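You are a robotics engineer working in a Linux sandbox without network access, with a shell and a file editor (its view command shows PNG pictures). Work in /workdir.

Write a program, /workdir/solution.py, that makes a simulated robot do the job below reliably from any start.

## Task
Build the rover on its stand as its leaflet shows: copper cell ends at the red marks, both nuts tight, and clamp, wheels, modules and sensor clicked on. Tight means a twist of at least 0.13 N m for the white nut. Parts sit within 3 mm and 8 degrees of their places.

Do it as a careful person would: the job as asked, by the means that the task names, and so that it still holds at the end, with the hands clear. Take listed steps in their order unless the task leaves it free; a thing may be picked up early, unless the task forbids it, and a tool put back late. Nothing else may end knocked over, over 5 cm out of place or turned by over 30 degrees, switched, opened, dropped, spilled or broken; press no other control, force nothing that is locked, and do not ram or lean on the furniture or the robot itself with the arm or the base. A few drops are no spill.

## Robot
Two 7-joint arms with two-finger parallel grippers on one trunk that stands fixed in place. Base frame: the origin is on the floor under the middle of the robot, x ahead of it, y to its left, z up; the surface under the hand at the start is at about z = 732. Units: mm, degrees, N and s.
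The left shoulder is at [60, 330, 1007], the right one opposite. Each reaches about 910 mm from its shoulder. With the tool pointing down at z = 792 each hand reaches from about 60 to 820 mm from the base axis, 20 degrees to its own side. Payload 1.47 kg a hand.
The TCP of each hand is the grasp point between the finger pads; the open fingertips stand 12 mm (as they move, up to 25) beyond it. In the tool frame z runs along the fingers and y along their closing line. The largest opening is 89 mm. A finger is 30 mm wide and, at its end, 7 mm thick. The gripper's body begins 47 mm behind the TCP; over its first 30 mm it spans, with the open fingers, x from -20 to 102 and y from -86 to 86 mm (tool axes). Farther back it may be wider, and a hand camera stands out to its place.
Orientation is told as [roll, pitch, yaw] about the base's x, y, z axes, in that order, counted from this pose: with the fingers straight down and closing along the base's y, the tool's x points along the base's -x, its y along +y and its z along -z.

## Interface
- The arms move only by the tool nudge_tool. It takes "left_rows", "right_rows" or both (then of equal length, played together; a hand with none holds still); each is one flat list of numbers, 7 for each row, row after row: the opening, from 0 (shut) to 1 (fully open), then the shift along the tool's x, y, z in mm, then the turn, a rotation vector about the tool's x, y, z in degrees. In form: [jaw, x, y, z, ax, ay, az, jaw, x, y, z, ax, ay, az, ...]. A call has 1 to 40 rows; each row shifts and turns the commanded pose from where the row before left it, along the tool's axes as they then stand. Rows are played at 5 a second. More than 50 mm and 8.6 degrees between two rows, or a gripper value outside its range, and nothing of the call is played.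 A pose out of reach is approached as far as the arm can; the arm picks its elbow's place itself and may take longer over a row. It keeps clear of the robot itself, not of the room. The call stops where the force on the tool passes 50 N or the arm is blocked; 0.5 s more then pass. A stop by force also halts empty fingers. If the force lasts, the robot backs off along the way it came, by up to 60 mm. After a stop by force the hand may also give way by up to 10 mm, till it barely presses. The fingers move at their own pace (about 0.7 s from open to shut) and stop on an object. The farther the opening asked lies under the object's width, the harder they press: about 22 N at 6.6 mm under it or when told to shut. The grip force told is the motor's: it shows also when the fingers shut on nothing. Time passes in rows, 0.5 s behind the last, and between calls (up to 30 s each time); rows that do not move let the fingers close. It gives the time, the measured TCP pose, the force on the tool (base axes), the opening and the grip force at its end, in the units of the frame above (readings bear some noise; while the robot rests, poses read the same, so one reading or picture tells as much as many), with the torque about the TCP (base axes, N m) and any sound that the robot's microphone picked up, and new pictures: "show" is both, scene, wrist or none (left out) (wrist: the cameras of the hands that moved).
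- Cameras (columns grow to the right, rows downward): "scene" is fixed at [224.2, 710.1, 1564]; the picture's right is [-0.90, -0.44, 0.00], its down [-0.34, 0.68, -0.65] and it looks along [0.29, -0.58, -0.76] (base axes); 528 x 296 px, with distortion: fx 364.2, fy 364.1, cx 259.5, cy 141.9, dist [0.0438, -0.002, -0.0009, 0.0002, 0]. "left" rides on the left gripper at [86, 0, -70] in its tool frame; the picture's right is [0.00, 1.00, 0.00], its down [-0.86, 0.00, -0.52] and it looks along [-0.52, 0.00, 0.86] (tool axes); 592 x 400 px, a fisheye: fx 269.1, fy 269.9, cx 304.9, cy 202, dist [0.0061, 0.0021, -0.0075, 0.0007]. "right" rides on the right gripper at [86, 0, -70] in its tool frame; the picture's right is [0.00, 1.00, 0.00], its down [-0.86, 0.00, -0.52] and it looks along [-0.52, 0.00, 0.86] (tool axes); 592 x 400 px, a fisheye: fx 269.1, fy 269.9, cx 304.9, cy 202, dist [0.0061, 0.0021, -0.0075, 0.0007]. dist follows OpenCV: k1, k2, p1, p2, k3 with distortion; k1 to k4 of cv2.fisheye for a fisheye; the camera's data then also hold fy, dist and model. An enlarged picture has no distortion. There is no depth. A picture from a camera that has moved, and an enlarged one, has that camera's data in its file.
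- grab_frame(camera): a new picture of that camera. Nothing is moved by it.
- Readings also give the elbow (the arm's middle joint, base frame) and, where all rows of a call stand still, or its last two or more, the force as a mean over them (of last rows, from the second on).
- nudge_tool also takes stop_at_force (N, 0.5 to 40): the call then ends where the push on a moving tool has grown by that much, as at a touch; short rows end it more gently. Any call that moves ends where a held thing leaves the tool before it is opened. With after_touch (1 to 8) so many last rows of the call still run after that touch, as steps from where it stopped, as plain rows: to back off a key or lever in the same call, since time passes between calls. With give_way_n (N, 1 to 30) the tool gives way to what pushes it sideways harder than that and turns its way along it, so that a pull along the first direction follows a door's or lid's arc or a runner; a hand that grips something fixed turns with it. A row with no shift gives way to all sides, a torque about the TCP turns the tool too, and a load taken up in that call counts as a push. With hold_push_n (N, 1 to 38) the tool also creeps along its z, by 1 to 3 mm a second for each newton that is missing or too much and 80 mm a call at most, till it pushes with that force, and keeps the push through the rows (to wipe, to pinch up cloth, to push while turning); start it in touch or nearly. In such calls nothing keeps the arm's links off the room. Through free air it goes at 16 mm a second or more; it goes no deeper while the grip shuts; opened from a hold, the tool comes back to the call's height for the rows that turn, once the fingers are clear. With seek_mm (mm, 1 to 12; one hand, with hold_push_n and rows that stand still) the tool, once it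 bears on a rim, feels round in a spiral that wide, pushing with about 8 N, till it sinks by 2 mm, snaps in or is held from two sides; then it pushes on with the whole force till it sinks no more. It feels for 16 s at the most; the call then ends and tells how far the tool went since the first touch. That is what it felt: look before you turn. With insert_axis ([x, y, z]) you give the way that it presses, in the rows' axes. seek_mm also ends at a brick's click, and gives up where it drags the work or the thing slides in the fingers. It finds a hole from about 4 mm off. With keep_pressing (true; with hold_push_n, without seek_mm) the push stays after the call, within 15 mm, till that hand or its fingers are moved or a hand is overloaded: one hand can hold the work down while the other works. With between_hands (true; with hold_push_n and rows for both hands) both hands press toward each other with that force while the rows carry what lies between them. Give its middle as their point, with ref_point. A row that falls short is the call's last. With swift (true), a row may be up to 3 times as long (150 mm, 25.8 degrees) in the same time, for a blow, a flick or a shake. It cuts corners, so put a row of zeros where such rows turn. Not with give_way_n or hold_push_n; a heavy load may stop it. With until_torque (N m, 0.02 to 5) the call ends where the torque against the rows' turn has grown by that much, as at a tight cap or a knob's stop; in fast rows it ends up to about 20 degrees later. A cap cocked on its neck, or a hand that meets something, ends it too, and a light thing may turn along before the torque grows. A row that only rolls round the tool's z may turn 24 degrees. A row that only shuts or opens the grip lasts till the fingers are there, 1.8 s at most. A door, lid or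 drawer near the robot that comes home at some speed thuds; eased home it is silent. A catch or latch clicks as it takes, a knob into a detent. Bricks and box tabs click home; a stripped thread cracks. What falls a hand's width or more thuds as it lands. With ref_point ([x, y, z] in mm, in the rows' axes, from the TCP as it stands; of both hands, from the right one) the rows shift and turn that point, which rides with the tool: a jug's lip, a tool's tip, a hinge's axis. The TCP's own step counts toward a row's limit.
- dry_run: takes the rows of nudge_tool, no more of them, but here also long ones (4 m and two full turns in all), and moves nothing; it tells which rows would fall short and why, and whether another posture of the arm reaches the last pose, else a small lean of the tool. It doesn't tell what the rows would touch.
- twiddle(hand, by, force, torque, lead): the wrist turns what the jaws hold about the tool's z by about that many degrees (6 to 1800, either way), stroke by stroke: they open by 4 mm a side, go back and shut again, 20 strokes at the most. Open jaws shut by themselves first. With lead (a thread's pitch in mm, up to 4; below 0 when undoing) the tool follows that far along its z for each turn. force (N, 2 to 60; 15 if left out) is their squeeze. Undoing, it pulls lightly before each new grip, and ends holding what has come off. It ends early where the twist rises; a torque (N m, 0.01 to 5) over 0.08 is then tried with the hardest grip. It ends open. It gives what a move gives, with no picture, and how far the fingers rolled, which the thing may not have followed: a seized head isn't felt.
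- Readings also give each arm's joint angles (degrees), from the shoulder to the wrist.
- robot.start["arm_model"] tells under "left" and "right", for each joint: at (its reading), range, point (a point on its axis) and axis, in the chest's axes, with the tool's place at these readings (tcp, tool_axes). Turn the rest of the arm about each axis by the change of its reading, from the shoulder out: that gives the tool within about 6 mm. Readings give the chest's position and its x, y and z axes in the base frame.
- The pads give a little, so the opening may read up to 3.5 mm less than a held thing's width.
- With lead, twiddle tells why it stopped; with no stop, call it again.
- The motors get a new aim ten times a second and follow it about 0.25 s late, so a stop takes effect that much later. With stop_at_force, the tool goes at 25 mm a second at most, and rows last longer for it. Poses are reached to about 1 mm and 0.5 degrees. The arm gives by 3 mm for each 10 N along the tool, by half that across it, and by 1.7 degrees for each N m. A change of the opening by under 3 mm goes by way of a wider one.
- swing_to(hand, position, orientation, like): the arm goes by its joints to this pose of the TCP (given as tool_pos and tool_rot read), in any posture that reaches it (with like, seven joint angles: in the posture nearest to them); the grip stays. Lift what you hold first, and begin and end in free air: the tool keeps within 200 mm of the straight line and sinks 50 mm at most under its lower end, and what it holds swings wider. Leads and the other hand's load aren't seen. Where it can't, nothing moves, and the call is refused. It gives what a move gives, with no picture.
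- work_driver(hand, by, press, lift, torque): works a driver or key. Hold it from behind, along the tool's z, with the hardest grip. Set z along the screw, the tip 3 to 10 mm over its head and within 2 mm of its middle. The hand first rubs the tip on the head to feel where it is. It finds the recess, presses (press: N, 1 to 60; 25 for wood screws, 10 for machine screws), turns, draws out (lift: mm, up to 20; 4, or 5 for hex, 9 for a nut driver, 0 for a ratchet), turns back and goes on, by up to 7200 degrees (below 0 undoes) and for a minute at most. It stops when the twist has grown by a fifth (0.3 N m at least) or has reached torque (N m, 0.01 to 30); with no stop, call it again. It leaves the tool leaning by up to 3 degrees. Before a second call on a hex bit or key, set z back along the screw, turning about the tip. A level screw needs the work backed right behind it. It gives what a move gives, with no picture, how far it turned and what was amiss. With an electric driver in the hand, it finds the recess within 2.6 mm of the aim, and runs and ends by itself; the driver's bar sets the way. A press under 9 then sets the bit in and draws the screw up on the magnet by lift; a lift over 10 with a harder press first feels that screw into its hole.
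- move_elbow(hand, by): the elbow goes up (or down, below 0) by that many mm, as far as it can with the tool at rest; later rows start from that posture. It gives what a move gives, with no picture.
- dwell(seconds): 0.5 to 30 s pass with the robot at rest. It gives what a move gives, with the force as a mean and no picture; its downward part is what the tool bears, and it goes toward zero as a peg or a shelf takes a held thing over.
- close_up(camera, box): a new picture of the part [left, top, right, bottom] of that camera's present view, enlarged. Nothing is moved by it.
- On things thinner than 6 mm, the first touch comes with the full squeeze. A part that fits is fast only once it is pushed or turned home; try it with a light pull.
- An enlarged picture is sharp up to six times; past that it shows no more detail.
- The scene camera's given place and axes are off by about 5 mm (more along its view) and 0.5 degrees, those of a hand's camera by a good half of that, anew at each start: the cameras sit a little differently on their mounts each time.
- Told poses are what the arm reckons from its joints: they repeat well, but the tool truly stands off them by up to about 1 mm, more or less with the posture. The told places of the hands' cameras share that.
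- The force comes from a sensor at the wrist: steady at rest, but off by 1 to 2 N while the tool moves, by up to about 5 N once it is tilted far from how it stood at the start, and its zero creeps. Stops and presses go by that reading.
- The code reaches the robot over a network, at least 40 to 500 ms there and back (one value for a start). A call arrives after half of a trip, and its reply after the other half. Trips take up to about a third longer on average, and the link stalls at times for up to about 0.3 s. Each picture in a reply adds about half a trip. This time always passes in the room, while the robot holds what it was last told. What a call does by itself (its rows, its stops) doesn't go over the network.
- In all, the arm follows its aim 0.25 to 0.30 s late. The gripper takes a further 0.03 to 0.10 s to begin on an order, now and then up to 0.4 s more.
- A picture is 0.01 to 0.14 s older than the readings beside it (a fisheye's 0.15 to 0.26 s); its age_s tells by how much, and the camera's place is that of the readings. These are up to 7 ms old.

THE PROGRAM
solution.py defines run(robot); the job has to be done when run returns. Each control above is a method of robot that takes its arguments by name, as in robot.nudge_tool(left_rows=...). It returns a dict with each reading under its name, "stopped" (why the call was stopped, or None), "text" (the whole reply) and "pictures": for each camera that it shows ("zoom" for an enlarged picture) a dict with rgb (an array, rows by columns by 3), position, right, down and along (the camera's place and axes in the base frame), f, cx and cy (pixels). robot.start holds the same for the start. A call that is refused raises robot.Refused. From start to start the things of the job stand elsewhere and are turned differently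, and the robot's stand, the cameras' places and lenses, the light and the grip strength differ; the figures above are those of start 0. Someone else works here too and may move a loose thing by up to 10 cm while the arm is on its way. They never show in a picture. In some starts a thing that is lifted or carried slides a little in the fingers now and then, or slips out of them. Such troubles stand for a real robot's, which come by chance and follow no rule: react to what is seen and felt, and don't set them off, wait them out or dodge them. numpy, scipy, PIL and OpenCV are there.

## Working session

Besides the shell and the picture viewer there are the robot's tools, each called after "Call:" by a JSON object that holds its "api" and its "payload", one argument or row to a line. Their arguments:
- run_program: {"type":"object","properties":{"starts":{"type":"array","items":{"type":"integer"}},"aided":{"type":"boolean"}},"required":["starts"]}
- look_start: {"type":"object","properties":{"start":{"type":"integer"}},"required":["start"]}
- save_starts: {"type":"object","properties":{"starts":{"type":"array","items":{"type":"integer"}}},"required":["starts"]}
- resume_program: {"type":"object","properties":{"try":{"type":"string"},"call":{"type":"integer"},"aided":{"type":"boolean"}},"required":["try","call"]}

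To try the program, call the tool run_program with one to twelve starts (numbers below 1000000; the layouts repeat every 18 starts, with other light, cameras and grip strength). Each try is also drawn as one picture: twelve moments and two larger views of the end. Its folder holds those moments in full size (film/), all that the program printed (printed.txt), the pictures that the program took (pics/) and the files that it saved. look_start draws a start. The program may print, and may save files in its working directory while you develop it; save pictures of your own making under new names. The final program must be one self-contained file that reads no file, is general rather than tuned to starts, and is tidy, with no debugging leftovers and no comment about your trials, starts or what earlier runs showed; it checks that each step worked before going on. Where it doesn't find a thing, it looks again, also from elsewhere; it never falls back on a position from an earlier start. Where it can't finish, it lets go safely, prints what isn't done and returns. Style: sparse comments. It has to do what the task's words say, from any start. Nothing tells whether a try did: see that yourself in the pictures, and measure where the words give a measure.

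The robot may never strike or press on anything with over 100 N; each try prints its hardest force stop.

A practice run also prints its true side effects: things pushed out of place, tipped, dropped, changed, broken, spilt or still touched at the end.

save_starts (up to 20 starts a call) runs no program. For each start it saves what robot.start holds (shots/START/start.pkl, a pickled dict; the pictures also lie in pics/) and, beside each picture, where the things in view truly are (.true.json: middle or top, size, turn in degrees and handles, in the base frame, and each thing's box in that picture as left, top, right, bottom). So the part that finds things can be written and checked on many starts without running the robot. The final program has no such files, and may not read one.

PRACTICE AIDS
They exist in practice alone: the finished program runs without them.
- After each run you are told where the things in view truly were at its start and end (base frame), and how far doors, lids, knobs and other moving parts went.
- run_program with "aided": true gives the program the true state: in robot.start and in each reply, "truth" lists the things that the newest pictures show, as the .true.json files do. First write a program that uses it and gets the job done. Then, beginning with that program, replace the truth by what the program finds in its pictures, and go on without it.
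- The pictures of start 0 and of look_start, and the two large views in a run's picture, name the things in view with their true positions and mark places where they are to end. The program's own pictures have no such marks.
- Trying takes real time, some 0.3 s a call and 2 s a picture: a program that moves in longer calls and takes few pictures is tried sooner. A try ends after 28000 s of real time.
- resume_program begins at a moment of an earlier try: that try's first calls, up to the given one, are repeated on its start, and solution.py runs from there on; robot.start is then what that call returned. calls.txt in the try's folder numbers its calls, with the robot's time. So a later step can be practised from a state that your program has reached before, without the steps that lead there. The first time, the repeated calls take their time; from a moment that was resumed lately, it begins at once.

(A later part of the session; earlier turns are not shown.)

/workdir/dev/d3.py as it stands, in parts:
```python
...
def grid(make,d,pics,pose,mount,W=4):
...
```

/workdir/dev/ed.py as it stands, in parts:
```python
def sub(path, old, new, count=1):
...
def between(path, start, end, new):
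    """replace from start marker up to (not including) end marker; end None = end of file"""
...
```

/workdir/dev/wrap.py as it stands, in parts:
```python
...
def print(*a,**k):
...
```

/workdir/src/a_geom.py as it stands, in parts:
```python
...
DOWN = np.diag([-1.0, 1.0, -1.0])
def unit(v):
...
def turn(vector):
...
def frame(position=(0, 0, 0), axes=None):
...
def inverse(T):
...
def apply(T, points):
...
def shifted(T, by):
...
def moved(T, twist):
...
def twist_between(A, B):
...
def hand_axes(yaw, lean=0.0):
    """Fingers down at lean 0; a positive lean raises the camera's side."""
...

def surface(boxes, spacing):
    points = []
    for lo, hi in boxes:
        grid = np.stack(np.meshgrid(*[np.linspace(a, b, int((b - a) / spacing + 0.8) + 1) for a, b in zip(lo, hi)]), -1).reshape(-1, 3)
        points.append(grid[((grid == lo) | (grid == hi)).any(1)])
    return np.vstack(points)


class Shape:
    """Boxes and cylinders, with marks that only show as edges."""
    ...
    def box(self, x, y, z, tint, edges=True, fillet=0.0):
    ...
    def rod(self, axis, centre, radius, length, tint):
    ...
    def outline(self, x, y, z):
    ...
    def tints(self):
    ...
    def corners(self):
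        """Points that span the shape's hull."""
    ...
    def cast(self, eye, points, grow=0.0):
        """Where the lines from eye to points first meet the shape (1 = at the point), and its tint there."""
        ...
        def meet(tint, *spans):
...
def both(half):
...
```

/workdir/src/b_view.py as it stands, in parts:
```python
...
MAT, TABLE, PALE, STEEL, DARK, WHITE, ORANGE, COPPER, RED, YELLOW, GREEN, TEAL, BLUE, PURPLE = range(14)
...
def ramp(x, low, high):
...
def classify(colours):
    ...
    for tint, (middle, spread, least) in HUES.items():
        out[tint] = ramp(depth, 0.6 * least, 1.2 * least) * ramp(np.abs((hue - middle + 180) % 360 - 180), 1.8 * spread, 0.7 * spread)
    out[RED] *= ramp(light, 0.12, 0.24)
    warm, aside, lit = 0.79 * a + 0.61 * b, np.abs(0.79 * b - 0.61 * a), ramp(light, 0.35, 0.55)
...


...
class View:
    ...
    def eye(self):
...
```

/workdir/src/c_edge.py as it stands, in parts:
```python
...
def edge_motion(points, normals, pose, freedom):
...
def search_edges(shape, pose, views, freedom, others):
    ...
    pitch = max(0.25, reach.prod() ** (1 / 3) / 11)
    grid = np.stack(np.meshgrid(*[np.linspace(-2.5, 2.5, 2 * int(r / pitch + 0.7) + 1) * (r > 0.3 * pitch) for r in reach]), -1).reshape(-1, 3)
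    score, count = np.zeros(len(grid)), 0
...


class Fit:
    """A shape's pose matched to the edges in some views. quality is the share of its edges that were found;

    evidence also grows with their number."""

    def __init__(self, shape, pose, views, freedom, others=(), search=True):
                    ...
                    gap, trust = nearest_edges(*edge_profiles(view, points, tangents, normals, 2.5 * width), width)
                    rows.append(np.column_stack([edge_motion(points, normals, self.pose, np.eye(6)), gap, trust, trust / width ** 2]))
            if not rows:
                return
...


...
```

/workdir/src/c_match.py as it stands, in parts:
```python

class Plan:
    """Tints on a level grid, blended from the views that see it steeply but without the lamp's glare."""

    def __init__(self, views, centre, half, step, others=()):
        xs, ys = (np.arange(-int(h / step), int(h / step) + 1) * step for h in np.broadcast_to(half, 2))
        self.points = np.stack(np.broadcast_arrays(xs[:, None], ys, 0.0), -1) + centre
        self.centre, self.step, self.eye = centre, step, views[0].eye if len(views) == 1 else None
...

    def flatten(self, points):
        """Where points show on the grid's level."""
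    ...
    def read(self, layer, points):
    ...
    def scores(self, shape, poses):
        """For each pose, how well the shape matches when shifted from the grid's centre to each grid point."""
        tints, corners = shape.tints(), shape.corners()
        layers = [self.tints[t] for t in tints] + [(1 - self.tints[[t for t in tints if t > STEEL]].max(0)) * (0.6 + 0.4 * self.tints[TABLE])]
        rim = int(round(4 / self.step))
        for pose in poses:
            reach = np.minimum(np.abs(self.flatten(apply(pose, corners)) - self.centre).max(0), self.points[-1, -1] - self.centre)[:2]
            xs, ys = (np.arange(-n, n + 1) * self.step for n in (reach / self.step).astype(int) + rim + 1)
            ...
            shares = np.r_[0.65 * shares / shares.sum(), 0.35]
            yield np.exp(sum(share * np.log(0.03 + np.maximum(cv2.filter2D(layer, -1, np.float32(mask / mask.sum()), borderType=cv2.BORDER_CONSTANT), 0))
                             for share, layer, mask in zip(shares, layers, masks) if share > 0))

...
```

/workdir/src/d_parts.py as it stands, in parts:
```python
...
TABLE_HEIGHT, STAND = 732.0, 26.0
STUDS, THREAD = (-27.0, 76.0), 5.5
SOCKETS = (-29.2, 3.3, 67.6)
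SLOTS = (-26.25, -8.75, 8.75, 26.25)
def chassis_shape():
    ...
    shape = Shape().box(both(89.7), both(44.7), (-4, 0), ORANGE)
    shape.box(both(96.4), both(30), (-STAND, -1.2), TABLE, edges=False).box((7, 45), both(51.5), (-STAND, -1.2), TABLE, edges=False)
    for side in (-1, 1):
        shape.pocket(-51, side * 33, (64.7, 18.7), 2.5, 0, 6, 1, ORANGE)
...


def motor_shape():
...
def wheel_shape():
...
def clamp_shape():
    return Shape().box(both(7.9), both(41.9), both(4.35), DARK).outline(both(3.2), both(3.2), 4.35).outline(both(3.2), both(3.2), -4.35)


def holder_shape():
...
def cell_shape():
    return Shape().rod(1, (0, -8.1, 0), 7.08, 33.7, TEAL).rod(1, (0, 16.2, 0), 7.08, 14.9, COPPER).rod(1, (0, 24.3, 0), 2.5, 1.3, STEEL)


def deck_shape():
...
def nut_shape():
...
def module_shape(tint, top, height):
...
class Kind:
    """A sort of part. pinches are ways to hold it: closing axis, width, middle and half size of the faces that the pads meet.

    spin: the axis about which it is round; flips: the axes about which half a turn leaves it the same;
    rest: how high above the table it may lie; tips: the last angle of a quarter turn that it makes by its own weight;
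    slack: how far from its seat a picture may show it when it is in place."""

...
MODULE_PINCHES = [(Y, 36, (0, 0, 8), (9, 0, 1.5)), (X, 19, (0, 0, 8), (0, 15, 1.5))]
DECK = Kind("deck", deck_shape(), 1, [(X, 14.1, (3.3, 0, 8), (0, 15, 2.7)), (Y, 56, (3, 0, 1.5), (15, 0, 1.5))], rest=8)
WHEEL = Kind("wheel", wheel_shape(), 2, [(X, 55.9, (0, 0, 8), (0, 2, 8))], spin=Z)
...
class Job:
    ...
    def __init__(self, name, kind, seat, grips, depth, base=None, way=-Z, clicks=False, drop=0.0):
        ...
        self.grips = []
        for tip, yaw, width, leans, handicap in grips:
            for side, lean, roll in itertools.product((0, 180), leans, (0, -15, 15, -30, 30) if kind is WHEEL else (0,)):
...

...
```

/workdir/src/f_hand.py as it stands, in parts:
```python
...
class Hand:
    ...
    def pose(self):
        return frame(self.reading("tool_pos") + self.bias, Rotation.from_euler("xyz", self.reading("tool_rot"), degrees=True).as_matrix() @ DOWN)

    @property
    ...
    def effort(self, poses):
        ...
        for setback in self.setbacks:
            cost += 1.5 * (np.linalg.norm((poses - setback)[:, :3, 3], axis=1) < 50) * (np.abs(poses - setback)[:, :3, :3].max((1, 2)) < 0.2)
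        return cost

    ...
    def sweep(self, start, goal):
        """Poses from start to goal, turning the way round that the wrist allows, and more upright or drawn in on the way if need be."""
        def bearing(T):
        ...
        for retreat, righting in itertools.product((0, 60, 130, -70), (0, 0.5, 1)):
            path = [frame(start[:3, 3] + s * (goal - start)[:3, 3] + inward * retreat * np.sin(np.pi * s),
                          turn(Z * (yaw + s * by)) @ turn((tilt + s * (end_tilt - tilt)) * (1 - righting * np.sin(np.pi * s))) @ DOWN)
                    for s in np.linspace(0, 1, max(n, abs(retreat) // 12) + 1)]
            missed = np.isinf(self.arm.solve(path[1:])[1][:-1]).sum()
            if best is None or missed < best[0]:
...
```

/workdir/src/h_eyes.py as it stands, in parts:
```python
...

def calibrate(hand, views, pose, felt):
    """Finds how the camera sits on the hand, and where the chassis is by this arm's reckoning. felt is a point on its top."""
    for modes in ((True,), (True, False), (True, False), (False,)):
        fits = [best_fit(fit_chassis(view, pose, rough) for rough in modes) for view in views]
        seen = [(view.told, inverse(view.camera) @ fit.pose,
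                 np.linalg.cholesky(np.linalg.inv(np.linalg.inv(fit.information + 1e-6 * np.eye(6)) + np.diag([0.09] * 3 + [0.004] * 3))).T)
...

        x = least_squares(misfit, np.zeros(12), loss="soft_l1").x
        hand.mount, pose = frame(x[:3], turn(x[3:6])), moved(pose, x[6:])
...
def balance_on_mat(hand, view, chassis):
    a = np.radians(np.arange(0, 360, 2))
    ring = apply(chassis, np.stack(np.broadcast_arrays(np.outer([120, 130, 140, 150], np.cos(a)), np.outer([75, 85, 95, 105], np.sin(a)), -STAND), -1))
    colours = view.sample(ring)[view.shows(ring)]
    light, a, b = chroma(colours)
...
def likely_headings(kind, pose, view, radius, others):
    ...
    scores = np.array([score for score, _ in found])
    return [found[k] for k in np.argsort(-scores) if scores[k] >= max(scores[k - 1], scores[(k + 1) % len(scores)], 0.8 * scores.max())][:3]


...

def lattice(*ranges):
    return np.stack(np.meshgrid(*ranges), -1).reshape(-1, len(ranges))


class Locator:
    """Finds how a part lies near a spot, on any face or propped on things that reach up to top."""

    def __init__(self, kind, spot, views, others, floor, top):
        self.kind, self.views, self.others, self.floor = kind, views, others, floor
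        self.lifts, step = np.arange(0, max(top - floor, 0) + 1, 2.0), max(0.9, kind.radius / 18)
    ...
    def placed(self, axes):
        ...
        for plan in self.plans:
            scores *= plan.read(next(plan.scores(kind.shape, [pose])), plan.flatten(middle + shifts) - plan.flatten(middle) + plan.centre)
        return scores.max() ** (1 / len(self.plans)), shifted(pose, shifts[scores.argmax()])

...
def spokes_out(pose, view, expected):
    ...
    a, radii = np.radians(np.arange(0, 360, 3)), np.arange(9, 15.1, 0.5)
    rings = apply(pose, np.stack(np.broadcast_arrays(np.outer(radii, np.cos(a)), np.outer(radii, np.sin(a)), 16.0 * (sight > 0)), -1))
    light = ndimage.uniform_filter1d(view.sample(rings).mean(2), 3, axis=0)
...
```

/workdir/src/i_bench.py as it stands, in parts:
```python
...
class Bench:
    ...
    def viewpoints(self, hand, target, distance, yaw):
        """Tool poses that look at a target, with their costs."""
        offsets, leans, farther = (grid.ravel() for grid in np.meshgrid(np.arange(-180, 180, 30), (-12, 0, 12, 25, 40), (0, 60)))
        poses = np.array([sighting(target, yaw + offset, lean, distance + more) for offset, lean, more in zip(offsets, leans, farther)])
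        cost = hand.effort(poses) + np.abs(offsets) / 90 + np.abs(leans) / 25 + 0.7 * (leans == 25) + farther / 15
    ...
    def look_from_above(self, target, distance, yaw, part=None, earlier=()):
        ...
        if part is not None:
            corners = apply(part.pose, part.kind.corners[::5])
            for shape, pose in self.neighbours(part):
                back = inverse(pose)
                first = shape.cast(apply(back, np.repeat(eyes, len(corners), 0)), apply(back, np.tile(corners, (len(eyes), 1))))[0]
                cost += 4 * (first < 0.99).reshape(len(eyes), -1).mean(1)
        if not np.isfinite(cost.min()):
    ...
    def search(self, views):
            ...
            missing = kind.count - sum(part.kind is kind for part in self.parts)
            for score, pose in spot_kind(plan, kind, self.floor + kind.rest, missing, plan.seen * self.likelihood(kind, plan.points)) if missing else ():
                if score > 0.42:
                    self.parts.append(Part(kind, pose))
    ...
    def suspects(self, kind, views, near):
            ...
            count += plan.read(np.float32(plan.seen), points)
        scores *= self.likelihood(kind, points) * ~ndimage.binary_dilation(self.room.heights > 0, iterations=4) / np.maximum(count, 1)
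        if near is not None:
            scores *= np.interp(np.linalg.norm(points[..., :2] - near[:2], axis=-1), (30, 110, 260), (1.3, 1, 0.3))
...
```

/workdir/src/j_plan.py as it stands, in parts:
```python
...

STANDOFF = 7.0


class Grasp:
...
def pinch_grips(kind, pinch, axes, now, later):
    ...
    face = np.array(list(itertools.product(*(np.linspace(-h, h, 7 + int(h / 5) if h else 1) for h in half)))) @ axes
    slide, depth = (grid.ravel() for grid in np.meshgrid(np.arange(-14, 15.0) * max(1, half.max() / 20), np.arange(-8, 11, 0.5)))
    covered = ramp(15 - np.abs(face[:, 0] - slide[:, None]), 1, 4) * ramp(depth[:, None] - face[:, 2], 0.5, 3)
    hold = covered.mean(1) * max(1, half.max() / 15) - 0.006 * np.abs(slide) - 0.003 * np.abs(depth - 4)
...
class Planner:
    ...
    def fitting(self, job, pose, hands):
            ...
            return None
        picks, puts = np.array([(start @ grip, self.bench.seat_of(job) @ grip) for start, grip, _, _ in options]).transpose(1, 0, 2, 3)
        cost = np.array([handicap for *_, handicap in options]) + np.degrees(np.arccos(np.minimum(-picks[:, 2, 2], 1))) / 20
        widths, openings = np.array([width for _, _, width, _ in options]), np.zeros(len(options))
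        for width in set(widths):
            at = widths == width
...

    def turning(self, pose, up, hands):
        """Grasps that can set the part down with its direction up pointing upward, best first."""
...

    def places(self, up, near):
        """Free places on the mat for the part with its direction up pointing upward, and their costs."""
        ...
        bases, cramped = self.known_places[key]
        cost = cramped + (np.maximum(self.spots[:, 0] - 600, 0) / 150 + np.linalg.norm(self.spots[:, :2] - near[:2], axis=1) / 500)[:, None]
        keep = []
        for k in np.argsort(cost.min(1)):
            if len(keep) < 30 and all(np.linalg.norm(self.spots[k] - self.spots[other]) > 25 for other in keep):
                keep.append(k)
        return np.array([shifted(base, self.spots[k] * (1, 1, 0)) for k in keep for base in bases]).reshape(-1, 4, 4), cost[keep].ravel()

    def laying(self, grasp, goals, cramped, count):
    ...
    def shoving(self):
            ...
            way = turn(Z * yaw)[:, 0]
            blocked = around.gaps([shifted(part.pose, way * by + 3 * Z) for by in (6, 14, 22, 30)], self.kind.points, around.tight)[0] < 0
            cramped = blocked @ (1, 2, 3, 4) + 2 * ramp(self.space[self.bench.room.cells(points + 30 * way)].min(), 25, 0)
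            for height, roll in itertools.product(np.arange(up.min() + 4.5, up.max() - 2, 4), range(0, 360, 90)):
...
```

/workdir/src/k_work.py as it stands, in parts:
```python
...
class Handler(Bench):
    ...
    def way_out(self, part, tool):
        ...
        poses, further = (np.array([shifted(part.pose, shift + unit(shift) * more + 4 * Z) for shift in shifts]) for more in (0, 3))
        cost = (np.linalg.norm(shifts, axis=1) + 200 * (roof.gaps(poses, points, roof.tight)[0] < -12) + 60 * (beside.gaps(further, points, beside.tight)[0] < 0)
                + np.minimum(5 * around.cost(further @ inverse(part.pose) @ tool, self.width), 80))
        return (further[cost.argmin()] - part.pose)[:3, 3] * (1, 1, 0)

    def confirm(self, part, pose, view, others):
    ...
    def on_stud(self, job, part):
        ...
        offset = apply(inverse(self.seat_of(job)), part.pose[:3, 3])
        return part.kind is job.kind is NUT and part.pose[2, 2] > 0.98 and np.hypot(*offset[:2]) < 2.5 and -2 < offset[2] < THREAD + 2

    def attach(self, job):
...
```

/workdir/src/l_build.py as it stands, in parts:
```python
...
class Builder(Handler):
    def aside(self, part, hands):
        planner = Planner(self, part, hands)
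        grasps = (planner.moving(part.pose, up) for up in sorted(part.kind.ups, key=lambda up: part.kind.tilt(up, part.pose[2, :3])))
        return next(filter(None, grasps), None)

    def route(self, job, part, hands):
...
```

```bash
cd /workdir; python3 - <<'E'
exec(open('dev/ed.py').read())
sub('src/a_geom.py','''        grid = np.stack(np.meshgrid(*[np.linspace(a, b, int((b - a) / spacing + 0.8) + 1) for a, b in zip(lo, hi)]), -1).reshape(-1, 3)
''','''        grid = lattice(*(np.linspace(a, b, int((b - a) / spacing + 0.8) + 1) for a, b in zip(lo, hi)))
''')
sub('src/a_geom.py','def surface(boxes','''def lattice(*ranges):
    return np.stack(np.meshgrid(*ranges), -1).reshape(-1, len(ranges))


def points_from(x, y, z):
    return np.stack(np.broadcast_arrays(x, y, z), -1)


def surface(boxes''')
sub('src/h_eyes.py','''def lattice(*ranges):
    return np.stack(np.meshgrid(*ranges), -1).reshape(-1, len(ranges))


''','')
sub('src/c_edge.py','''np.stack(np.meshgrid(*[np.linspace(-2.5, 2.5, 2 * int(r / pitch + 0.7) + 1) * (r > 0.3 * pitch) for r in reach]), -1).reshape(-1, 3)''','''lattice(*(np.linspace(-2.5, 2.5, 2 * int(r / pitch + 0.7) + 1) * (r > 0.3 * pitch) for r in reach))''')
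sub('src/c_match.py','np.stack(np.broadcast_arrays(xs[:, None], ys, 0.0), -1)','points_from(xs[:, None], ys, 0.0)',2)
sub('src/h_eyes.py','''    ring = apply(chassis, np.stack(np.broadcast_arrays(np.outer([120, 130, 140, 150], np.cos(a)), np.outer([75, 85, 95, 105], np.sin(a)), -STAND), -1))
''','''    radii = np.array([120, 130, 140, 150])
    ring = apply(chassis, points_from(np.outer(radii, np.cos(a)), np.outer(radii - 45, np.sin(a)), -STAND))
''')
sub('src/h_eyes.py','np.stack(np.broadcast_arrays(np.outer(radii, np.cos(a)), np.outer(radii, np.sin(a)), 16.0 * (sight > 0)), -1)','points_from(np.outer(radii, np.cos(a)), np.outer(radii, np.sin(a)), 16.0 * (sight > 0))')
sub('src/b_view.py','''        out[tint] = ramp(depth, 0.6 * least, 1.2 * least) * ramp(np.abs((hue - middle + 180) % 360 - 180), 1.8 * spread, 0.7 * spread)
''','''        off = np.abs((hue - middle + 180) % 360 - 180)
        out[tint] = ramp(depth, 0.6 * least, 1.2 * least) * ramp(off, 1.8 * spread, 0.7 * spread)
''')
sub('src/c_edge.py','''                    rows.append(np.column_stack([edge_motion(points, normals, self.pose, np.eye(6)), gap, trust, trust / width ** 2]))
''','''                    motion = edge_motion(points, normals, self.pose, np.eye(6))
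                    rows.append(np.column_stack([motion, gap, trust, trust / width ** 2]))
''')
sub('src/c_edge.py','''    """A shape's pose matched to the edges in some views. quality is the share of its edges that were found;

    evidence also grows with their number."""''','''    """A shape's pose matched to the edges in some views.

    quality is the share of its edges that were found; evidence also grows with their number."""''')
sub('src/c_match.py','''        layers = [self.tints[t] for t in tints] + [(1 - self.tints[[t for t in tints if t > STEEL]].max(0)) * (0.6 + 0.4 * self.tints[TABLE])]
''','''        outside = (1 - self.tints[[t for t in tints if t > STEEL]].max(0)) * (0.6 + 0.4 * self.tints[TABLE])
        layers, limit = [self.tints[t] for t in tints] + [outside], self.points[-1, -1] - self.centre
''')
sub('src/c_match.py','.max(0), self.points[-1, -1] - self.centre)[:2]','.max(0), limit)[:2]')
sub('src/c_match.py','''            yield np.exp(sum(share * np.log(0.03 + np.maximum(cv2.filter2D(layer, -1, np.float32(mask / mask.sum()), borderType=cv2.BORDER_CONSTANT), 0))
''','''            yield np.exp(sum(share * np.log(0.03 + mean_under(mask, layer))
''')
sub('src/c_match.py','class Plan:','''def mean_under(mask, layer):
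    return np.maximum(cv2.filter2D(layer, -1, np.float32(mask / mask.sum()), borderType=cv2.BORDER_CONSTANT), 0)


class Plan:''')
sub('src/d_parts.py','''TABLE, edges=False).box((7, 45)''','''TABLE, edges=False)
    shape.box((7, 45)''')
sub('src/d_parts.py','''    return Shape().box(both(7.9), both(41.9), both(4.35), DARK).outline(''','''    shape = Shape().box(both(7.9), both(41.9), both(4.35), DARK)
    return shape.outline(''')
sub('src/d_parts.py','''    return Shape().rod(1, (0, -8.1, 0), 7.08, 33.7, TEAL).rod(1, (0, 16.2, 0), 7.08, 14.9, COPPER).rod(''','''    shape = Shape().rod(1, (0, -8.1, 0), 7.08, 33.7, TEAL).rod(1, (0, 16.2, 0), 7.08, 14.9, COPPER)
    return shape.rod(''')
between('src/d_parts.py','DECK = Kind(','KINDS = ','''DECK = Kind("deck", deck_shape(), 1, rest=8,
            pinches=[(X, 14.1, (3.3, 0, 8), (0, 15, 2.7)), (Y, 56, (3, 0, 1.5), (15, 0, 1.5))])
WHEEL = Kind("wheel", wheel_shape(), 2, spin=Z, pinches=[(X, 55.9, (0, 0, 8), (0, 2, 8))])
MOTOR = Kind("motor", motor_shape(), 2, tips=15,
             pinches=[(X, 64, (0, 0, 9), (0, 7, 7)), (Y, 22, (-4, 0, 9), (10, 0, 8)), (Z, 18, (4, 0, 9), (8, 9, 0))])
HOLDER = Kind("holder", holder_shape(), 1, flips=(Z,),
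              pinches=[(Y, 58, (0, 0, 7), (15, 0, 7)), (X, 73, (0, 0, 6), (0, 15, 5))])
CELL = Kind("cell", cell_shape(), 4, spin=Y, rest=3, slack=3.8,
            pinches=[(Y, 50, (0, 0, 0), (5, 0, 5)), (X, 14.2, (0, 0, 0), (0, 15, 2))])
DRIVER = Kind("driver", module_shape(RED, (6.93, 7.95), 20.3), 1, flips=(Z,), pinches=MODULE_PINCHES)
CONTROLLER = Kind("controller", module_shape(GREEN, (4.9, 14.9), 13.95), 1, flips=(Z,), pinches=MODULE_PINCHES)
NUT = Kind("nut", nut_shape(), 2, spin=Z, pinches=[(Y, 21, (0, 0, 9), (2, 0, 5))])
SENSOR = Kind("sensor", sensor_shape(), 1,
              pinches=[(Y, 44, (-4, 0, 17), (1.5, 0, 10)), (Y, 42.5, (2, 0, 17.85), (4, 0, 1)),
                       (X, 11.7, (0.5, 0, 18), (0, 15, 7))])
CLAMP = Kind("clamp", clamp_shape(), 1, flips=(X, Y, Z),
             pinches=[(X, 16, (0, 0, 0), (0, 42, 4.5)), (Y, 84, (0, 0, 0), (8, 0, 4.5)), (Z, 9, (0, 0, 0), (8, 42, 0))])
''')
between('src/d_parts.py','        for tip, yaw, width, leans, handicap in grips:',None,'''        rolls = (0, -15, 15, -30, 30) if kind is WHEEL else (0,)
        for tip, yaw, width, leans, handicap in grips:
            for side, lean, roll in itertools.product((0, 180), leans, rolls):
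                axes, rise = hand_axes(yaw + side, lean), 15 * np.sin(np.radians(abs(lean)))
                tool = frame(np.array(tip) + Z * rise - axes[:, 2] * tip_depth(width), axes)
                grip = frame(axes=turn(Z * roll)) @ inverse(seat) @ tool
                self.grips.append((grip, width, handicap + abs(lean) / 20 + abs(roll) / 30))


def leaflet():
    """The jobs in the leaflet's order."""
    level, leaning, motors, wheels = (0,), (0, -12, 12), [], []
    for side, name in ((1, "left"), (-1, "right")):
        outward = turn(X * -90 * side)
        motors.append(Job(name + " motor", MOTOR, frame((-51, side * 24, 11), outward),
                          [((-48, side * 33, 9), 0, 18, leaning, 0), ((-51, side * 33, 8.5), 90, 64, level, 1)], 6))
        wheels.append(Job(name + " wheel", WHEEL, frame((-71, side * 47.5, 11), outward),
                          [((-71, side * 62, 4), 90, 55.9, level, 0)], 10, way=-side * Y, clicks=True))
    clamp = Job("clamp", CLAMP, frame((-51, 0, 26.5)), [((-51, 12, 24), 90, 16, level, 0)], 9, clicks=True)
    holder = Job("holder", HOLDER, frame((25, 0, 0)), [((25, 0, 6.5), 0, 58, leaning, 0)], 4)
    cells = [Job(f"cell {k + 1}", CELL, frame((x, 0, 11)), [((x, 0, 12.5), 0, 50, level, 0)], 10.6, holder, drop=3.1)
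             for k, x in enumerate(SLOTS)]
    deck = Job("deck", DECK, frame((37, 0, 24)),
               [((40.3, 0, 28.3), 90, 14.1, leaning, 0), ((40, 0, 22), 0, 56, leaning, 1)], 11)
    nuts = [Job(name + " nut", NUT, frame((x, 0, 27)), [((x, 0, 35.7), yaw, 21, level, 0) for yaw in (0, 90)], 8)
            for name, x in zip(("rear", "front"), STUDS)]
    plugged = zip((DRIVER, CONTROLLER, SENSOR), SOCKETS, (0, 0, -1), (7.7, 7.7, 14), (36, 36, 44))
    modules = [Job(kind.name, kind, frame((x, 0, 4.2)), [((x + dx, 0, z), 0, width, leaning, 0)], 6.5, deck, clicks=True)
               for kind, x, dx, z, width in plugged]
    return [*motors, clamp, *wheels, holder, *cells, deck, *nuts, *modules]
''')
sub('src/d_parts.py','''    """A sort of part. pinches are ways to hold it: closing axis, width, middle and half size of the faces that the pads meet.

    spin''','''    """A sort of part.

    pinches: ways to hold it, each a closing axis, a width, and the middle and half size of the faces at the pads;
    spin''')
sub('src/d_parts.py','''    rest: how high above the table it may lie; tips: the last angle of a quarter turn that it makes by its own weight;
''','''    rest: how high above the table it may lie; tips: the last angle of a quarter turn that it makes by its own weight;
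''')
sub('src/f_hand.py','''        return frame(self.reading("tool_pos") + self.bias, Rotation.from_euler("xyz", self.reading("tool_rot"), degrees=True).as_matrix() @ DOWN)
''','''        axes = Rotation.from_euler("xyz", self.reading("tool_rot"), degrees=True).as_matrix() @ DOWN
        return frame(self.reading("tool_pos") + self.bias, axes)
''')
sub('src/f_hand.py','''            cost += 1.5 * (np.linalg.norm((poses - setback)[:, :3, 3], axis=1) < 50) * (np.abs(poses - setback)[:, :3, :3].max((1, 2)) < 0.2)
''','''            off = np.abs(poses - setback)
            cost += 1.5 * (np.linalg.norm(off[:, :3, 3], axis=1) < 50) * (off[:, :3, :3].max((1, 2)) < 0.2)
''')
sub('src/f_hand.py','''"""Poses from start to goal, turning the way round that the wrist allows, and more upright or drawn in on the way if need be."""''','''"""Poses from start to goal, the way round that the wrist allows; more upright or drawn in if need be."""''')
sub('src/f_hand.py','''            path = [frame(start[:3, 3] + s * (goal - start)[:3, 3] + inward * retreat * np.sin(np.pi * s),
                          turn(Z * (yaw + s * by)) @ turn((tilt + s * (end_tilt - tilt)) * (1 - righting * np.sin(np.pi * s))) @ DOWN)
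                    for s in np.linspace(0, 1, max(n, abs(retreat) // 12) + 1)]
''','''            shares = np.linspace(0, 1, max(n, abs(retreat) // 12) + 1)
            path = [frame(start[:3, 3] + s * (goal - start)[:3, 3] + inward * retreat * bow,
                          turn(Z * (yaw + s * by)) @ turn((tilt + s * (end_tilt - tilt)) * (1 - righting * bow)) @ DOWN)
                    for s, bow in zip(shares, np.sin(np.pi * shares))]
''')
between('src/h_eyes.py','        seen = [(view.told','        x = least_squares','''        seen = [(view.told, inverse(view.camera) @ fit.pose, weights(fit))
                for view, fit in zip(views, fits) if fit.quality > 0.42]
        if len(seen) < 3:
            raise Trouble(f"the {hand.name} camera did not make out the chassis")

        def misfit(x):
            mount, chassis = frame(x[:3], turn(x[3:6])), moved(pose, x[6:])
            return np.concatenate([*(weight @ twist_between(chassis, told @ mount @ found) for told, found, weight in seen),
                                   x[:6] / (3, 3, 5, 0.4, 0.4, 0.4),
                                   apply(inverse(chassis), felt)[2:] / 0.15,
                                   np.degrees(chassis[:2, 2]) / 0.12])

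''')
sub('src/h_eyes.py','def calibrate(hand, views, pose, felt):\n    """Finds how the camera sits on the hand, and where the chassis is by this arm\'s reckoning. felt is a point on its top."""','''def weights(fit):
    """What scales a twist from a fit's pose to standard deviations, with the arm's own error."""
    spread = np.linalg.inv(fit.information + 1e-6 * np.eye(6)) + np.diag([0.09] * 3 + [0.004] * 3)
    return np.linalg.cholesky(np.linalg.inv(spread)).T


def calibrate(hand, views, pose, felt):
    """Finds how the camera sits on the hand, and where the chassis is by this arm's reckoning.

    felt is a point on the chassis's top."""''')
sub('src/h_eyes.py','''    return [found[k] for k in np.argsort(-scores) if scores[k] >= max(scores[k - 1], scores[(k + 1) % len(scores)], 0.8 * scores.max())][:3]
''','''    peak = (scores >= np.roll(scores, 1)) & (scores >= np.roll(scores, -1)) & (scores >= 0.8 * scores.max())
    return [found[k] for k in np.argsort(-scores) if peak[k]][:3]
''')
sub('src/h_eyes.py','''            scores *= plan.read(next(plan.scores(kind.shape, [pose])), plan.flatten(middle + shifts) - plan.flatten(middle) + plan.centre)
''','''            shown = plan.flatten(middle + shifts) - plan.flatten(middle) + plan.centre
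            scores *= plan.read(next(plan.scores(kind.shape, [pose])), shown)
''')
sub('src/i_bench.py','''        offsets, leans, farther = (grid.ravel() for grid in np.meshgrid(np.arange(-180, 180, 30), (-12, 0, 12, 25, 40), (0, 60)))
''','''        offsets, leans, farther = lattice(np.arange(-180, 180, 30), (-12, 0, 12, 25, 40), (0, 60)).T
''')
sub('src/i_bench.py','''            corners = apply(part.pose, part.kind.corners[::5])
            for shape, pose in self.neighbours(part):
                back = inverse(pose)
                first = shape.cast(apply(back, np.repeat(eyes, len(corners), 0)), apply(back, np.tile(corners, (len(eyes), 1))))[0]
''','''            corners = apply(part.pose, part.kind.corners[::5])
            ends = np.repeat(eyes, len(corners), 0), np.tile(corners, (len(eyes), 1))
            for shape, pose in self.neighbours(part):
                first = shape.cast(*apply(inverse(pose), ends))[0]
''')
sub('src/i_bench.py','''            for score, pose in spot_kind(plan, kind, self.floor + kind.rest, missing, plan.seen * self.likelihood(kind, plan.points)) if missing else ():
''','''            allowed = plan.seen * self.likelihood(kind, plan.points)
            for score, pose in spot_kind(plan, kind, self.floor + kind.rest, missing, allowed) if missing else ():
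''')
sub('src/i_bench.py','''        scores *= self.likelihood(kind, points) * ~ndimage.binary_dilation(self.room.heights > 0, iterations=4) / np.maximum(count, 1)
''','''        free = ~ndimage.binary_dilation(self.room.heights > 0, iterations=4)
        scores *= self.likelihood(kind, points) * free / np.maximum(count, 1)
''')
sub('src/j_plan.py','''    slide, depth = (grid.ravel() for grid in np.meshgrid(np.arange(-14, 15.0) * max(1, half.max() / 20), np.arange(-8, 11, 0.5)))
''','''    slide, depth = lattice(np.arange(-14, 15.0) * max(1, half.max() / 20), np.arange(-8, 11, 0.5)).T
''')
sub('src/j_plan.py','''        picks, puts = np.array([(start @ grip, self.bench.seat_of(job) @ grip) for start, grip, _, _ in options]).transpose(1, 0, 2, 3)
        cost = np.array([handicap for *_, handicap in options]) + np.degrees(np.arccos(np.minimum(-picks[:, 2, 2], 1))) / 20
        widths, openings = np.array([width for _, _, width, _ in options]), np.zeros(len(options))
''','''        starts, grips, widths, handicaps = map(np.array, zip(*options))
        picks, puts, openings = starts @ grips, self.bench.seat_of(job) @ grips, np.zeros(len(options))
        cost = handicaps + np.degrees(np.arccos(np.minimum(-picks[:, 2, 2], 1))) / 20
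''')
between('src/j_plan.py','    def turning(self','    def places(self','''    def pinchable(self, pose, closing, up):
        """The twins of a pose in which a closing axis is near level, grouped by the direction that points up."""
        starts = [start for start in (pose @ twin for twin in self.kind.twins)
                  if abs(start[2, :3] @ closing) < 0.6 and abs(up @ closing) < 0.25]
        if self.kind.spin is not None and starts:
            skews = [abs(start[2, :3] @ closing) - start[2, :3] @ up for start in starts]
            return [[start for start, skew in zip(starts, skews) if skew < min(skews) + 0.05]]
        groups = {}
        for start in starts:
            groups.setdefault(tuple(np.round(start[2, :3] * 2)), []).append(start)
        return groups.values()

    def pinching(self, starts, pinch, closing, lean, up):
        """Options for taking the part at a lean: each a cost, a pose, a grip, a width and an opening."""
        now, width, best = starts[0][2, :3], pinch[1], None
        down = -unit(now - closing * (now @ closing))
        axes = turn(closing * lean) @ np.column_stack([np.cross(closing, down), closing, down])
        end_lean = np.degrees(np.arctan2(axes[:, 0] @ up, -axes[:, 2] @ up))
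        for grip, weakness in pinch_grips(self.kind, pinch, axes, now, up) if -36 < end_lean < 66 else ():
            if best is None or best[0].min() > weakness + 0.3:
                cost, openings = room_to_open(self.around, np.array(starts) @ grip, width)
                if best is None or cost.min() + weakness < best[0].min():
                    best = cost + weakness, openings, grip
        if best is None:
            return []
        leaning = sum(abs(a) / 40 + 0.3 * (abs(a - 15) > 47) for a in (lean, end_lean)) + 3 * abs(now @ closing)
        return [(cost + leaning, start, best[2], width, opening)
                for cost, opening, start in zip(*best[:2], starts) if np.isfinite(cost)]

    def turning(self, pose, up, hands):
        """Grasps that can set the part down with its direction up pointing upward, best first."""
        options, found, up = [], [], self.kind.released(pose[2, :3], up)
        for pinch, sign in itertools.product(self.kind.pinches, (1, -1)):
            for starts, lean in itertools.product(self.pinchable(pose, sign * pinch[0], up), LEANS):
                options += self.pinching(starts, pinch, sign * pinch[0], lean, up)
        for hand in hands if options else ():
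            reach = reach_cost(hand, [start @ grip for _, start, grip, _, _ in options]) + self.switching(hand)
            found += [Grasp(option[0] + extra, hand, *option[1:])
                      for option, extra in zip(options, reach) if np.isfinite(extra)]
        best = {(grasp.hand, id(grasp.grip)): grasp for grasp in sorted(found, key=lambda grasp: -grasp.cost)}
        return sorted(best.values(), key=lambda grasp: grasp.cost)

''')
sub('src/j_plan.py','STANDOFF = 7.0\n','STANDOFF = 7.0\nLEANS = (-35, -30, -25, -20, -10, 0, 15, 30, 45, 50, 55, 60, 65)\n')
sub('src/j_plan.py','''        cost = cramped + (np.maximum(self.spots[:, 0] - 600, 0) / 150 + np.linalg.norm(self.spots[:, :2] - near[:2], axis=1) / 500)[:, None]
        keep = []
''','''        far = np.maximum(self.spots[:, 0] - 600, 0) / 150 + np.linalg.norm(self.spots[:, :2] - near[:2], axis=1) / 500
        cost, keep = cramped + far[:, None], []
''')
sub('src/j_plan.py','''        return np.array([shifted(base, self.spots[k] * (1, 1, 0)) for k in keep for base in bases]).reshape(-1, 4, 4), cost[keep].ravel()
''','''        poses = [shifted(base, self.spots[k] * (1, 1, 0)) for k in keep for base in bases]
        return np.reshape(poses, (-1, 4, 4)), cost[keep].ravel()
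''')
sub('src/j_plan.py','''            blocked = around.gaps([shifted(part.pose, way * by + 3 * Z) for by in (6, 14, 22, 30)], self.kind.points, around.tight)[0] < 0
''','''            path = [shifted(part.pose, way * by + 3 * Z) for by in (6, 14, 22, 30)]
            blocked = around.gaps(path, self.kind.points, around.tight)[0] < 0
''')
sub('src/k_work.py','''        cost = (np.linalg.norm(shifts, axis=1) + 200 * (roof.gaps(poses, points, roof.tight)[0] < -12) + 60 * (beside.gaps(further, points, beside.tight)[0] < 0)
''','''        cost = (np.linalg.norm(shifts, axis=1)
                + 200 * (roof.gaps(poses, points, roof.tight)[0] < -12)
                + 60 * (beside.gaps(further, points, beside.tight)[0] < 0)
''')
sub('src/k_work.py','''        return part.kind is job.kind is NUT and part.pose[2, 2] > 0.98 and np.hypot(*offset[:2]) < 2.5 and -2 < offset[2] < THREAD + 2
''','''        upright = part.kind is job.kind is NUT and part.pose[2, 2] > 0.98
        return upright and np.hypot(*offset[:2]) < 2.5 and -2 < offset[2] < THREAD + 2
''')
sub('src/l_build.py','''        grasps = (planner.moving(part.pose, up) for up in sorted(part.kind.ups, key=lambda up: part.kind.tilt(up, part.pose[2, :3])))
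        return next(filter(None, grasps), None)
''','''        ups = sorted(part.kind.ups, key=lambda up: part.kind.tilt(up, part.pose[2, :3]))
        return next(filter(None, (planner.moving(part.pose, up) for up in ups)), None)
''')
E
cat > dev/fold.py <<'E'
import tokenize,io,ast,glob,sys
W=120
def fold_once(s):
    lines=s.split('\n'); toks=list(tokenize.generate_tokens(io.StringIO(s).readline))
    stack=[]; cand={}; prev=None; fs=0; lam=0
    for t in toks:
        r=t.start[0]
        if t.type==tokenize.FSTRING_START: fs+=1
        if stack and not(fs and t.type!=tokenize.FSTRING_START) and len(lines[r-1])>W and prev.end[0]==r:
            pr=None
            if t.string=='for' and t.type==tokenize.NAME: pr=0
            elif t.string in('if','else','and','or') and t.type==tokenize.NAME: pr=1
            elif prev.string==',' and t.string not in ')]}': pr=2
            elif t.type==tokenize.OP and t.string in('+','-','&','|','*','@') and (prev.string in ')]' or prev.type in(tokenize.NAME,tokenize.NUMBER)) and prev.string not in('in','if','else','for','and','or'): pr=3+(t.string in'*@')
            if pr is not None:
                c=t.start[1]; ind=stack[-1]+1; a=len(lines[r-1][:c].rstrip()); b=ind+len(lines[r-1][c:])
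                if a<=W and b<=W: cand.setdefault(r,[]).append((len(stack)*10+pr*2-a/200+ (8 if len(lines[r-1][c:])<14 else 0),c,ind))
        if t.type==tokenize.FSTRING_END: fs-=1
        if t.type==tokenize.OP and t.string in '([{' : stack.append(t.start[1])
        if t.type==tokenize.OP and t.string in ')]}': stack.pop()
        prev=t
    if not cand: return s
    r=min(cand); _,c,ind=min(cand[r]); l=lines[r-1]
    lines[r-1:r]=[l[:c].rstrip(),' '*ind+l[c:]]; print(lines[r-1]); print(lines[r]); 
    return '\n'.join(lines)
for f in sorted(glob.glob('/workdir/src/*.py')):
    s0=s=open(f).read()
    while (n:=fold_once(s))!=s: s=n
    assert ast.dump(ast.parse(s))==ast.dump(ast.parse(s0))
    if 'w' in sys.argv: open(f,'w').write(s)
    for l in s.split('\n'):
        if len(l)>W: print('LEFT',f[-10:],l)
E
python3 dev/fold.py
```

```text
            return (x - inner[0] / 2 - grow, x + inner[0] / 2 + grow), (y - inner[1] / 2 - grow,
                                                                        y + inner[1] / 2 + grow)
    local = (cv2.GaussianBlur(weight * small.mean(2), (0, 0), 6)
             + 0.02 * level) / (cv2.GaussianBlur(weight, (0, 0), 6) + 0.02)
LEFT /b_view.py     """A picture with its camera's pose (columns: right, down, along) and the things in the hand that cover part of it."""
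    at = offsets[1:-1] + (offsets[1]
                          - offsets[0]) * np.clip((a - c) / np.minimum(2 * (a - 2 * b + c), -1e-9), -0.5, 0.5)
        index = np.clip(np.float32(grid) @ np.float32(motion.T / spacing) + np.float32(len(offsets) / 2), 0,
                        len(offsets) - 1)
        score += np.float32(table).ravel()[index.astype(np.int32)
                                           + np.arange(len(points), dtype=np.int32) * len(offsets)].sum(1)
            u += np.linalg.solve(freedom @ self.information @ freedom.T + np.eye(len(u)),
                                 freedom @ J.T @ (weight * gap) - u)
        return self.eye + (points - self.eye) * (self.eye - self.centre)[2] / np.maximum(self.eye[2]
                                                                                         - points[..., 2:], 20)
        if (foot[:, :2] @ [np.cos(a), np.sin(a)]).max(0).min() > 0.11 * height and all(up @ other < 0.985
                                                                                       for other in ups):
        self.pinches = [(axis, width, np.array(middle, float), np.array(half, float))
                        for axis, width, middle, half in pinches]
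    modules = [Job(kind.name, kind, frame((x, 0, 4.2)), [((x + dx, 0, z), 0, width, leaning, 0)], 6.5,
                   deck, clicks=True)
LEFT c/e_arm.py         """Elbow-up postures for tool poses, with a cost for each that is infinite out of reach or with the wrist straight."""
        self.snaps += any("snap" in line or "click" in line
                          for line in reply["text"].splitlines() if line.startswith("heard"))
        self.link.call("swing_to", hand=self.name, position=goal[:3, 3].tolist(), orientation=angles.tolist(),
                       like=self.arm.solve(goal)[0][0].tolist())
        wrist = (self.arm.solve(goal)[0][0, 6]
                 - self.reading("joint angles")[6]) * (self.arm.axes[6] @ self.arm.tool[:3, 2])
        n = int(max(np.linalg.norm(goal[:3, 3] - start[:3, 3]) / 38,
                    np.hypot(by, np.linalg.norm(end_tilt - tilt)) / 7.5)) + 1
        foreign = ndimage.binary_erosion(self.table,
                                         iterations=5) & ~wood & ~ndimage.binary_dilation(self.mat, iterations=2)
        self.tight, self.near, self.far = (room.floor
                                           + cv2.dilate(source, cv2.getStructuringElement(cv2.MORPH_ELLIPSE, (n, n)))
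            return np.concatenate([*(weight @ twist_between(chassis, told @ mount @ found)
                                     for told, found, weight in seen),
    plan = Plan([view], middle, 1.3 * kind.radius + radius + 8,
                max(0.8, kind.radius / 24, view.pixel_size(middle[None])), others)
            if len(found) < count and all(apart(pose @ twin, other)[1] > 24 for _, other in found
                                          for twin in self.kind.twins):
        lying = [pair for face in kind.faces
                 for pair in self.best([turn(Z * yaw) @ face for yaw in headings(kind, face)], 3)]
            fits = sorted(((score, self.refine(pose, *stages)) for score, pose in starts if score > least),
                          key=lambda pair: -pair[1].quality)
        poses = np.array([sighting(target, yaw + offset, lean, distance + more)
                          for offset, lean, more in zip(offsets, leans, farther)])
            doubtful = [part
                        for part in self.parts if part.view is None and not self.room.mat[self.room.cells(part.middle)]]
        part.pose, part.view = part.kind.upright(spokes_out(pose, view, part.pose) if part.kind is WHEEL
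                                                 else pose), view
            self.look_from_above(spot, 165 + 0.6 * kind.radius, self.hand.side * yaw, part,
                                 [view.eye for view in views])
    return min((grasp for grasp in grasps if grasp and np.isfinite(grasp.cost)),
               key=lambda grasp: grasp.cost, default=None)
    sunk, drop = ((kind.corners @ up).min() + 2.2 - tips @ up + np.abs(up @ axes) @ (15, width / 2 + 7, 0)
                  for up in (now, later))
    picks = {np.where((np.abs(slide - slide[best] - aside) < 1.2) & (depth <= depth[best] - back), cost,
                      np.inf).argmin()
    return [(frame(tips[k] - axes[:, 2] * tip_depth(width), axes), cost[k])
            for k in sorted(picks, key=cost.__getitem__) if cost[k] < cost[best] + 1.5]
        self.space = ndimage.distance_transform_edt(room.bare & ~by_wheels
                                                    & (self.around.tight < room.floor + 1)) * room.STEP
        return np.array([self.beside.cost(seats @ grip, width + 6).max() if free else np.inf
                         for grip, width, _ in job.grips])
        options = [(pose @ twin, grip, width, handicap + cramped)
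                   for (grip, width, handicap), cramped in zip(job.grips, self.seat_costs(job))
            total = cost[order] + reach_cost(hand,
                                             [*picks[order], *puts[order]]).reshape(2, -1).sum(0) + self.switching(hand)
            bases = np.array([self.kind.resting(turn(Z * yaw) @ onto(up, Z), Z * self.bench.room.floor)
                              for yaw in range(0, 360, 30)])
        ranked = sorted((option for grasp in grasps for option in self.laying(grasp, *places, tries)),
                        key=lambda grasp: grasp.cost)
            cramped = blocked @ (1, 2, 3,
                                 4) + 2 * ramp(self.space[self.bench.room.cells(points + 30 * way)].min(), 25, 0)
                pushes.append((cramped + (height - up.min()) / 15, start,
                               shifted(start, way * (35 + 7 * (roll % 180 > 0)))))
        poses, further = (np.array([shifted(part.pose, shift + unit(shift) * more + 4 * Z) for shift in shifts])
                          for more in (0, 3))
        fit = Fit(kind.shape, fit.pose, [view, part.view], loose_freedoms(kind, fit.pose, view, 1, 3, 1, 2),
                  others, search=False)
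LEFT /k_work.py         """Whether the part is a nut that stands on the job's stud. Its thread may have caught, so it must not be lifted."""
        gaps = {other: min(spacing(other, job.kind, pose) + 99 * (pose is other.pose) for pose in places)
                for other in self.loose()}
            if not self.inspect(part, split_yaw(grasp.pose @ grasp.grip)[0]
                                + 40 * grasp.hand.side) and not self.identify(part):
        marks = np.array([[(x, y, z - job.seat[2, 3]) for x in np.linspace(-3, 3, 7)]
                          for y, z in ((27.4, 14.3), (16, 2.7))])
```

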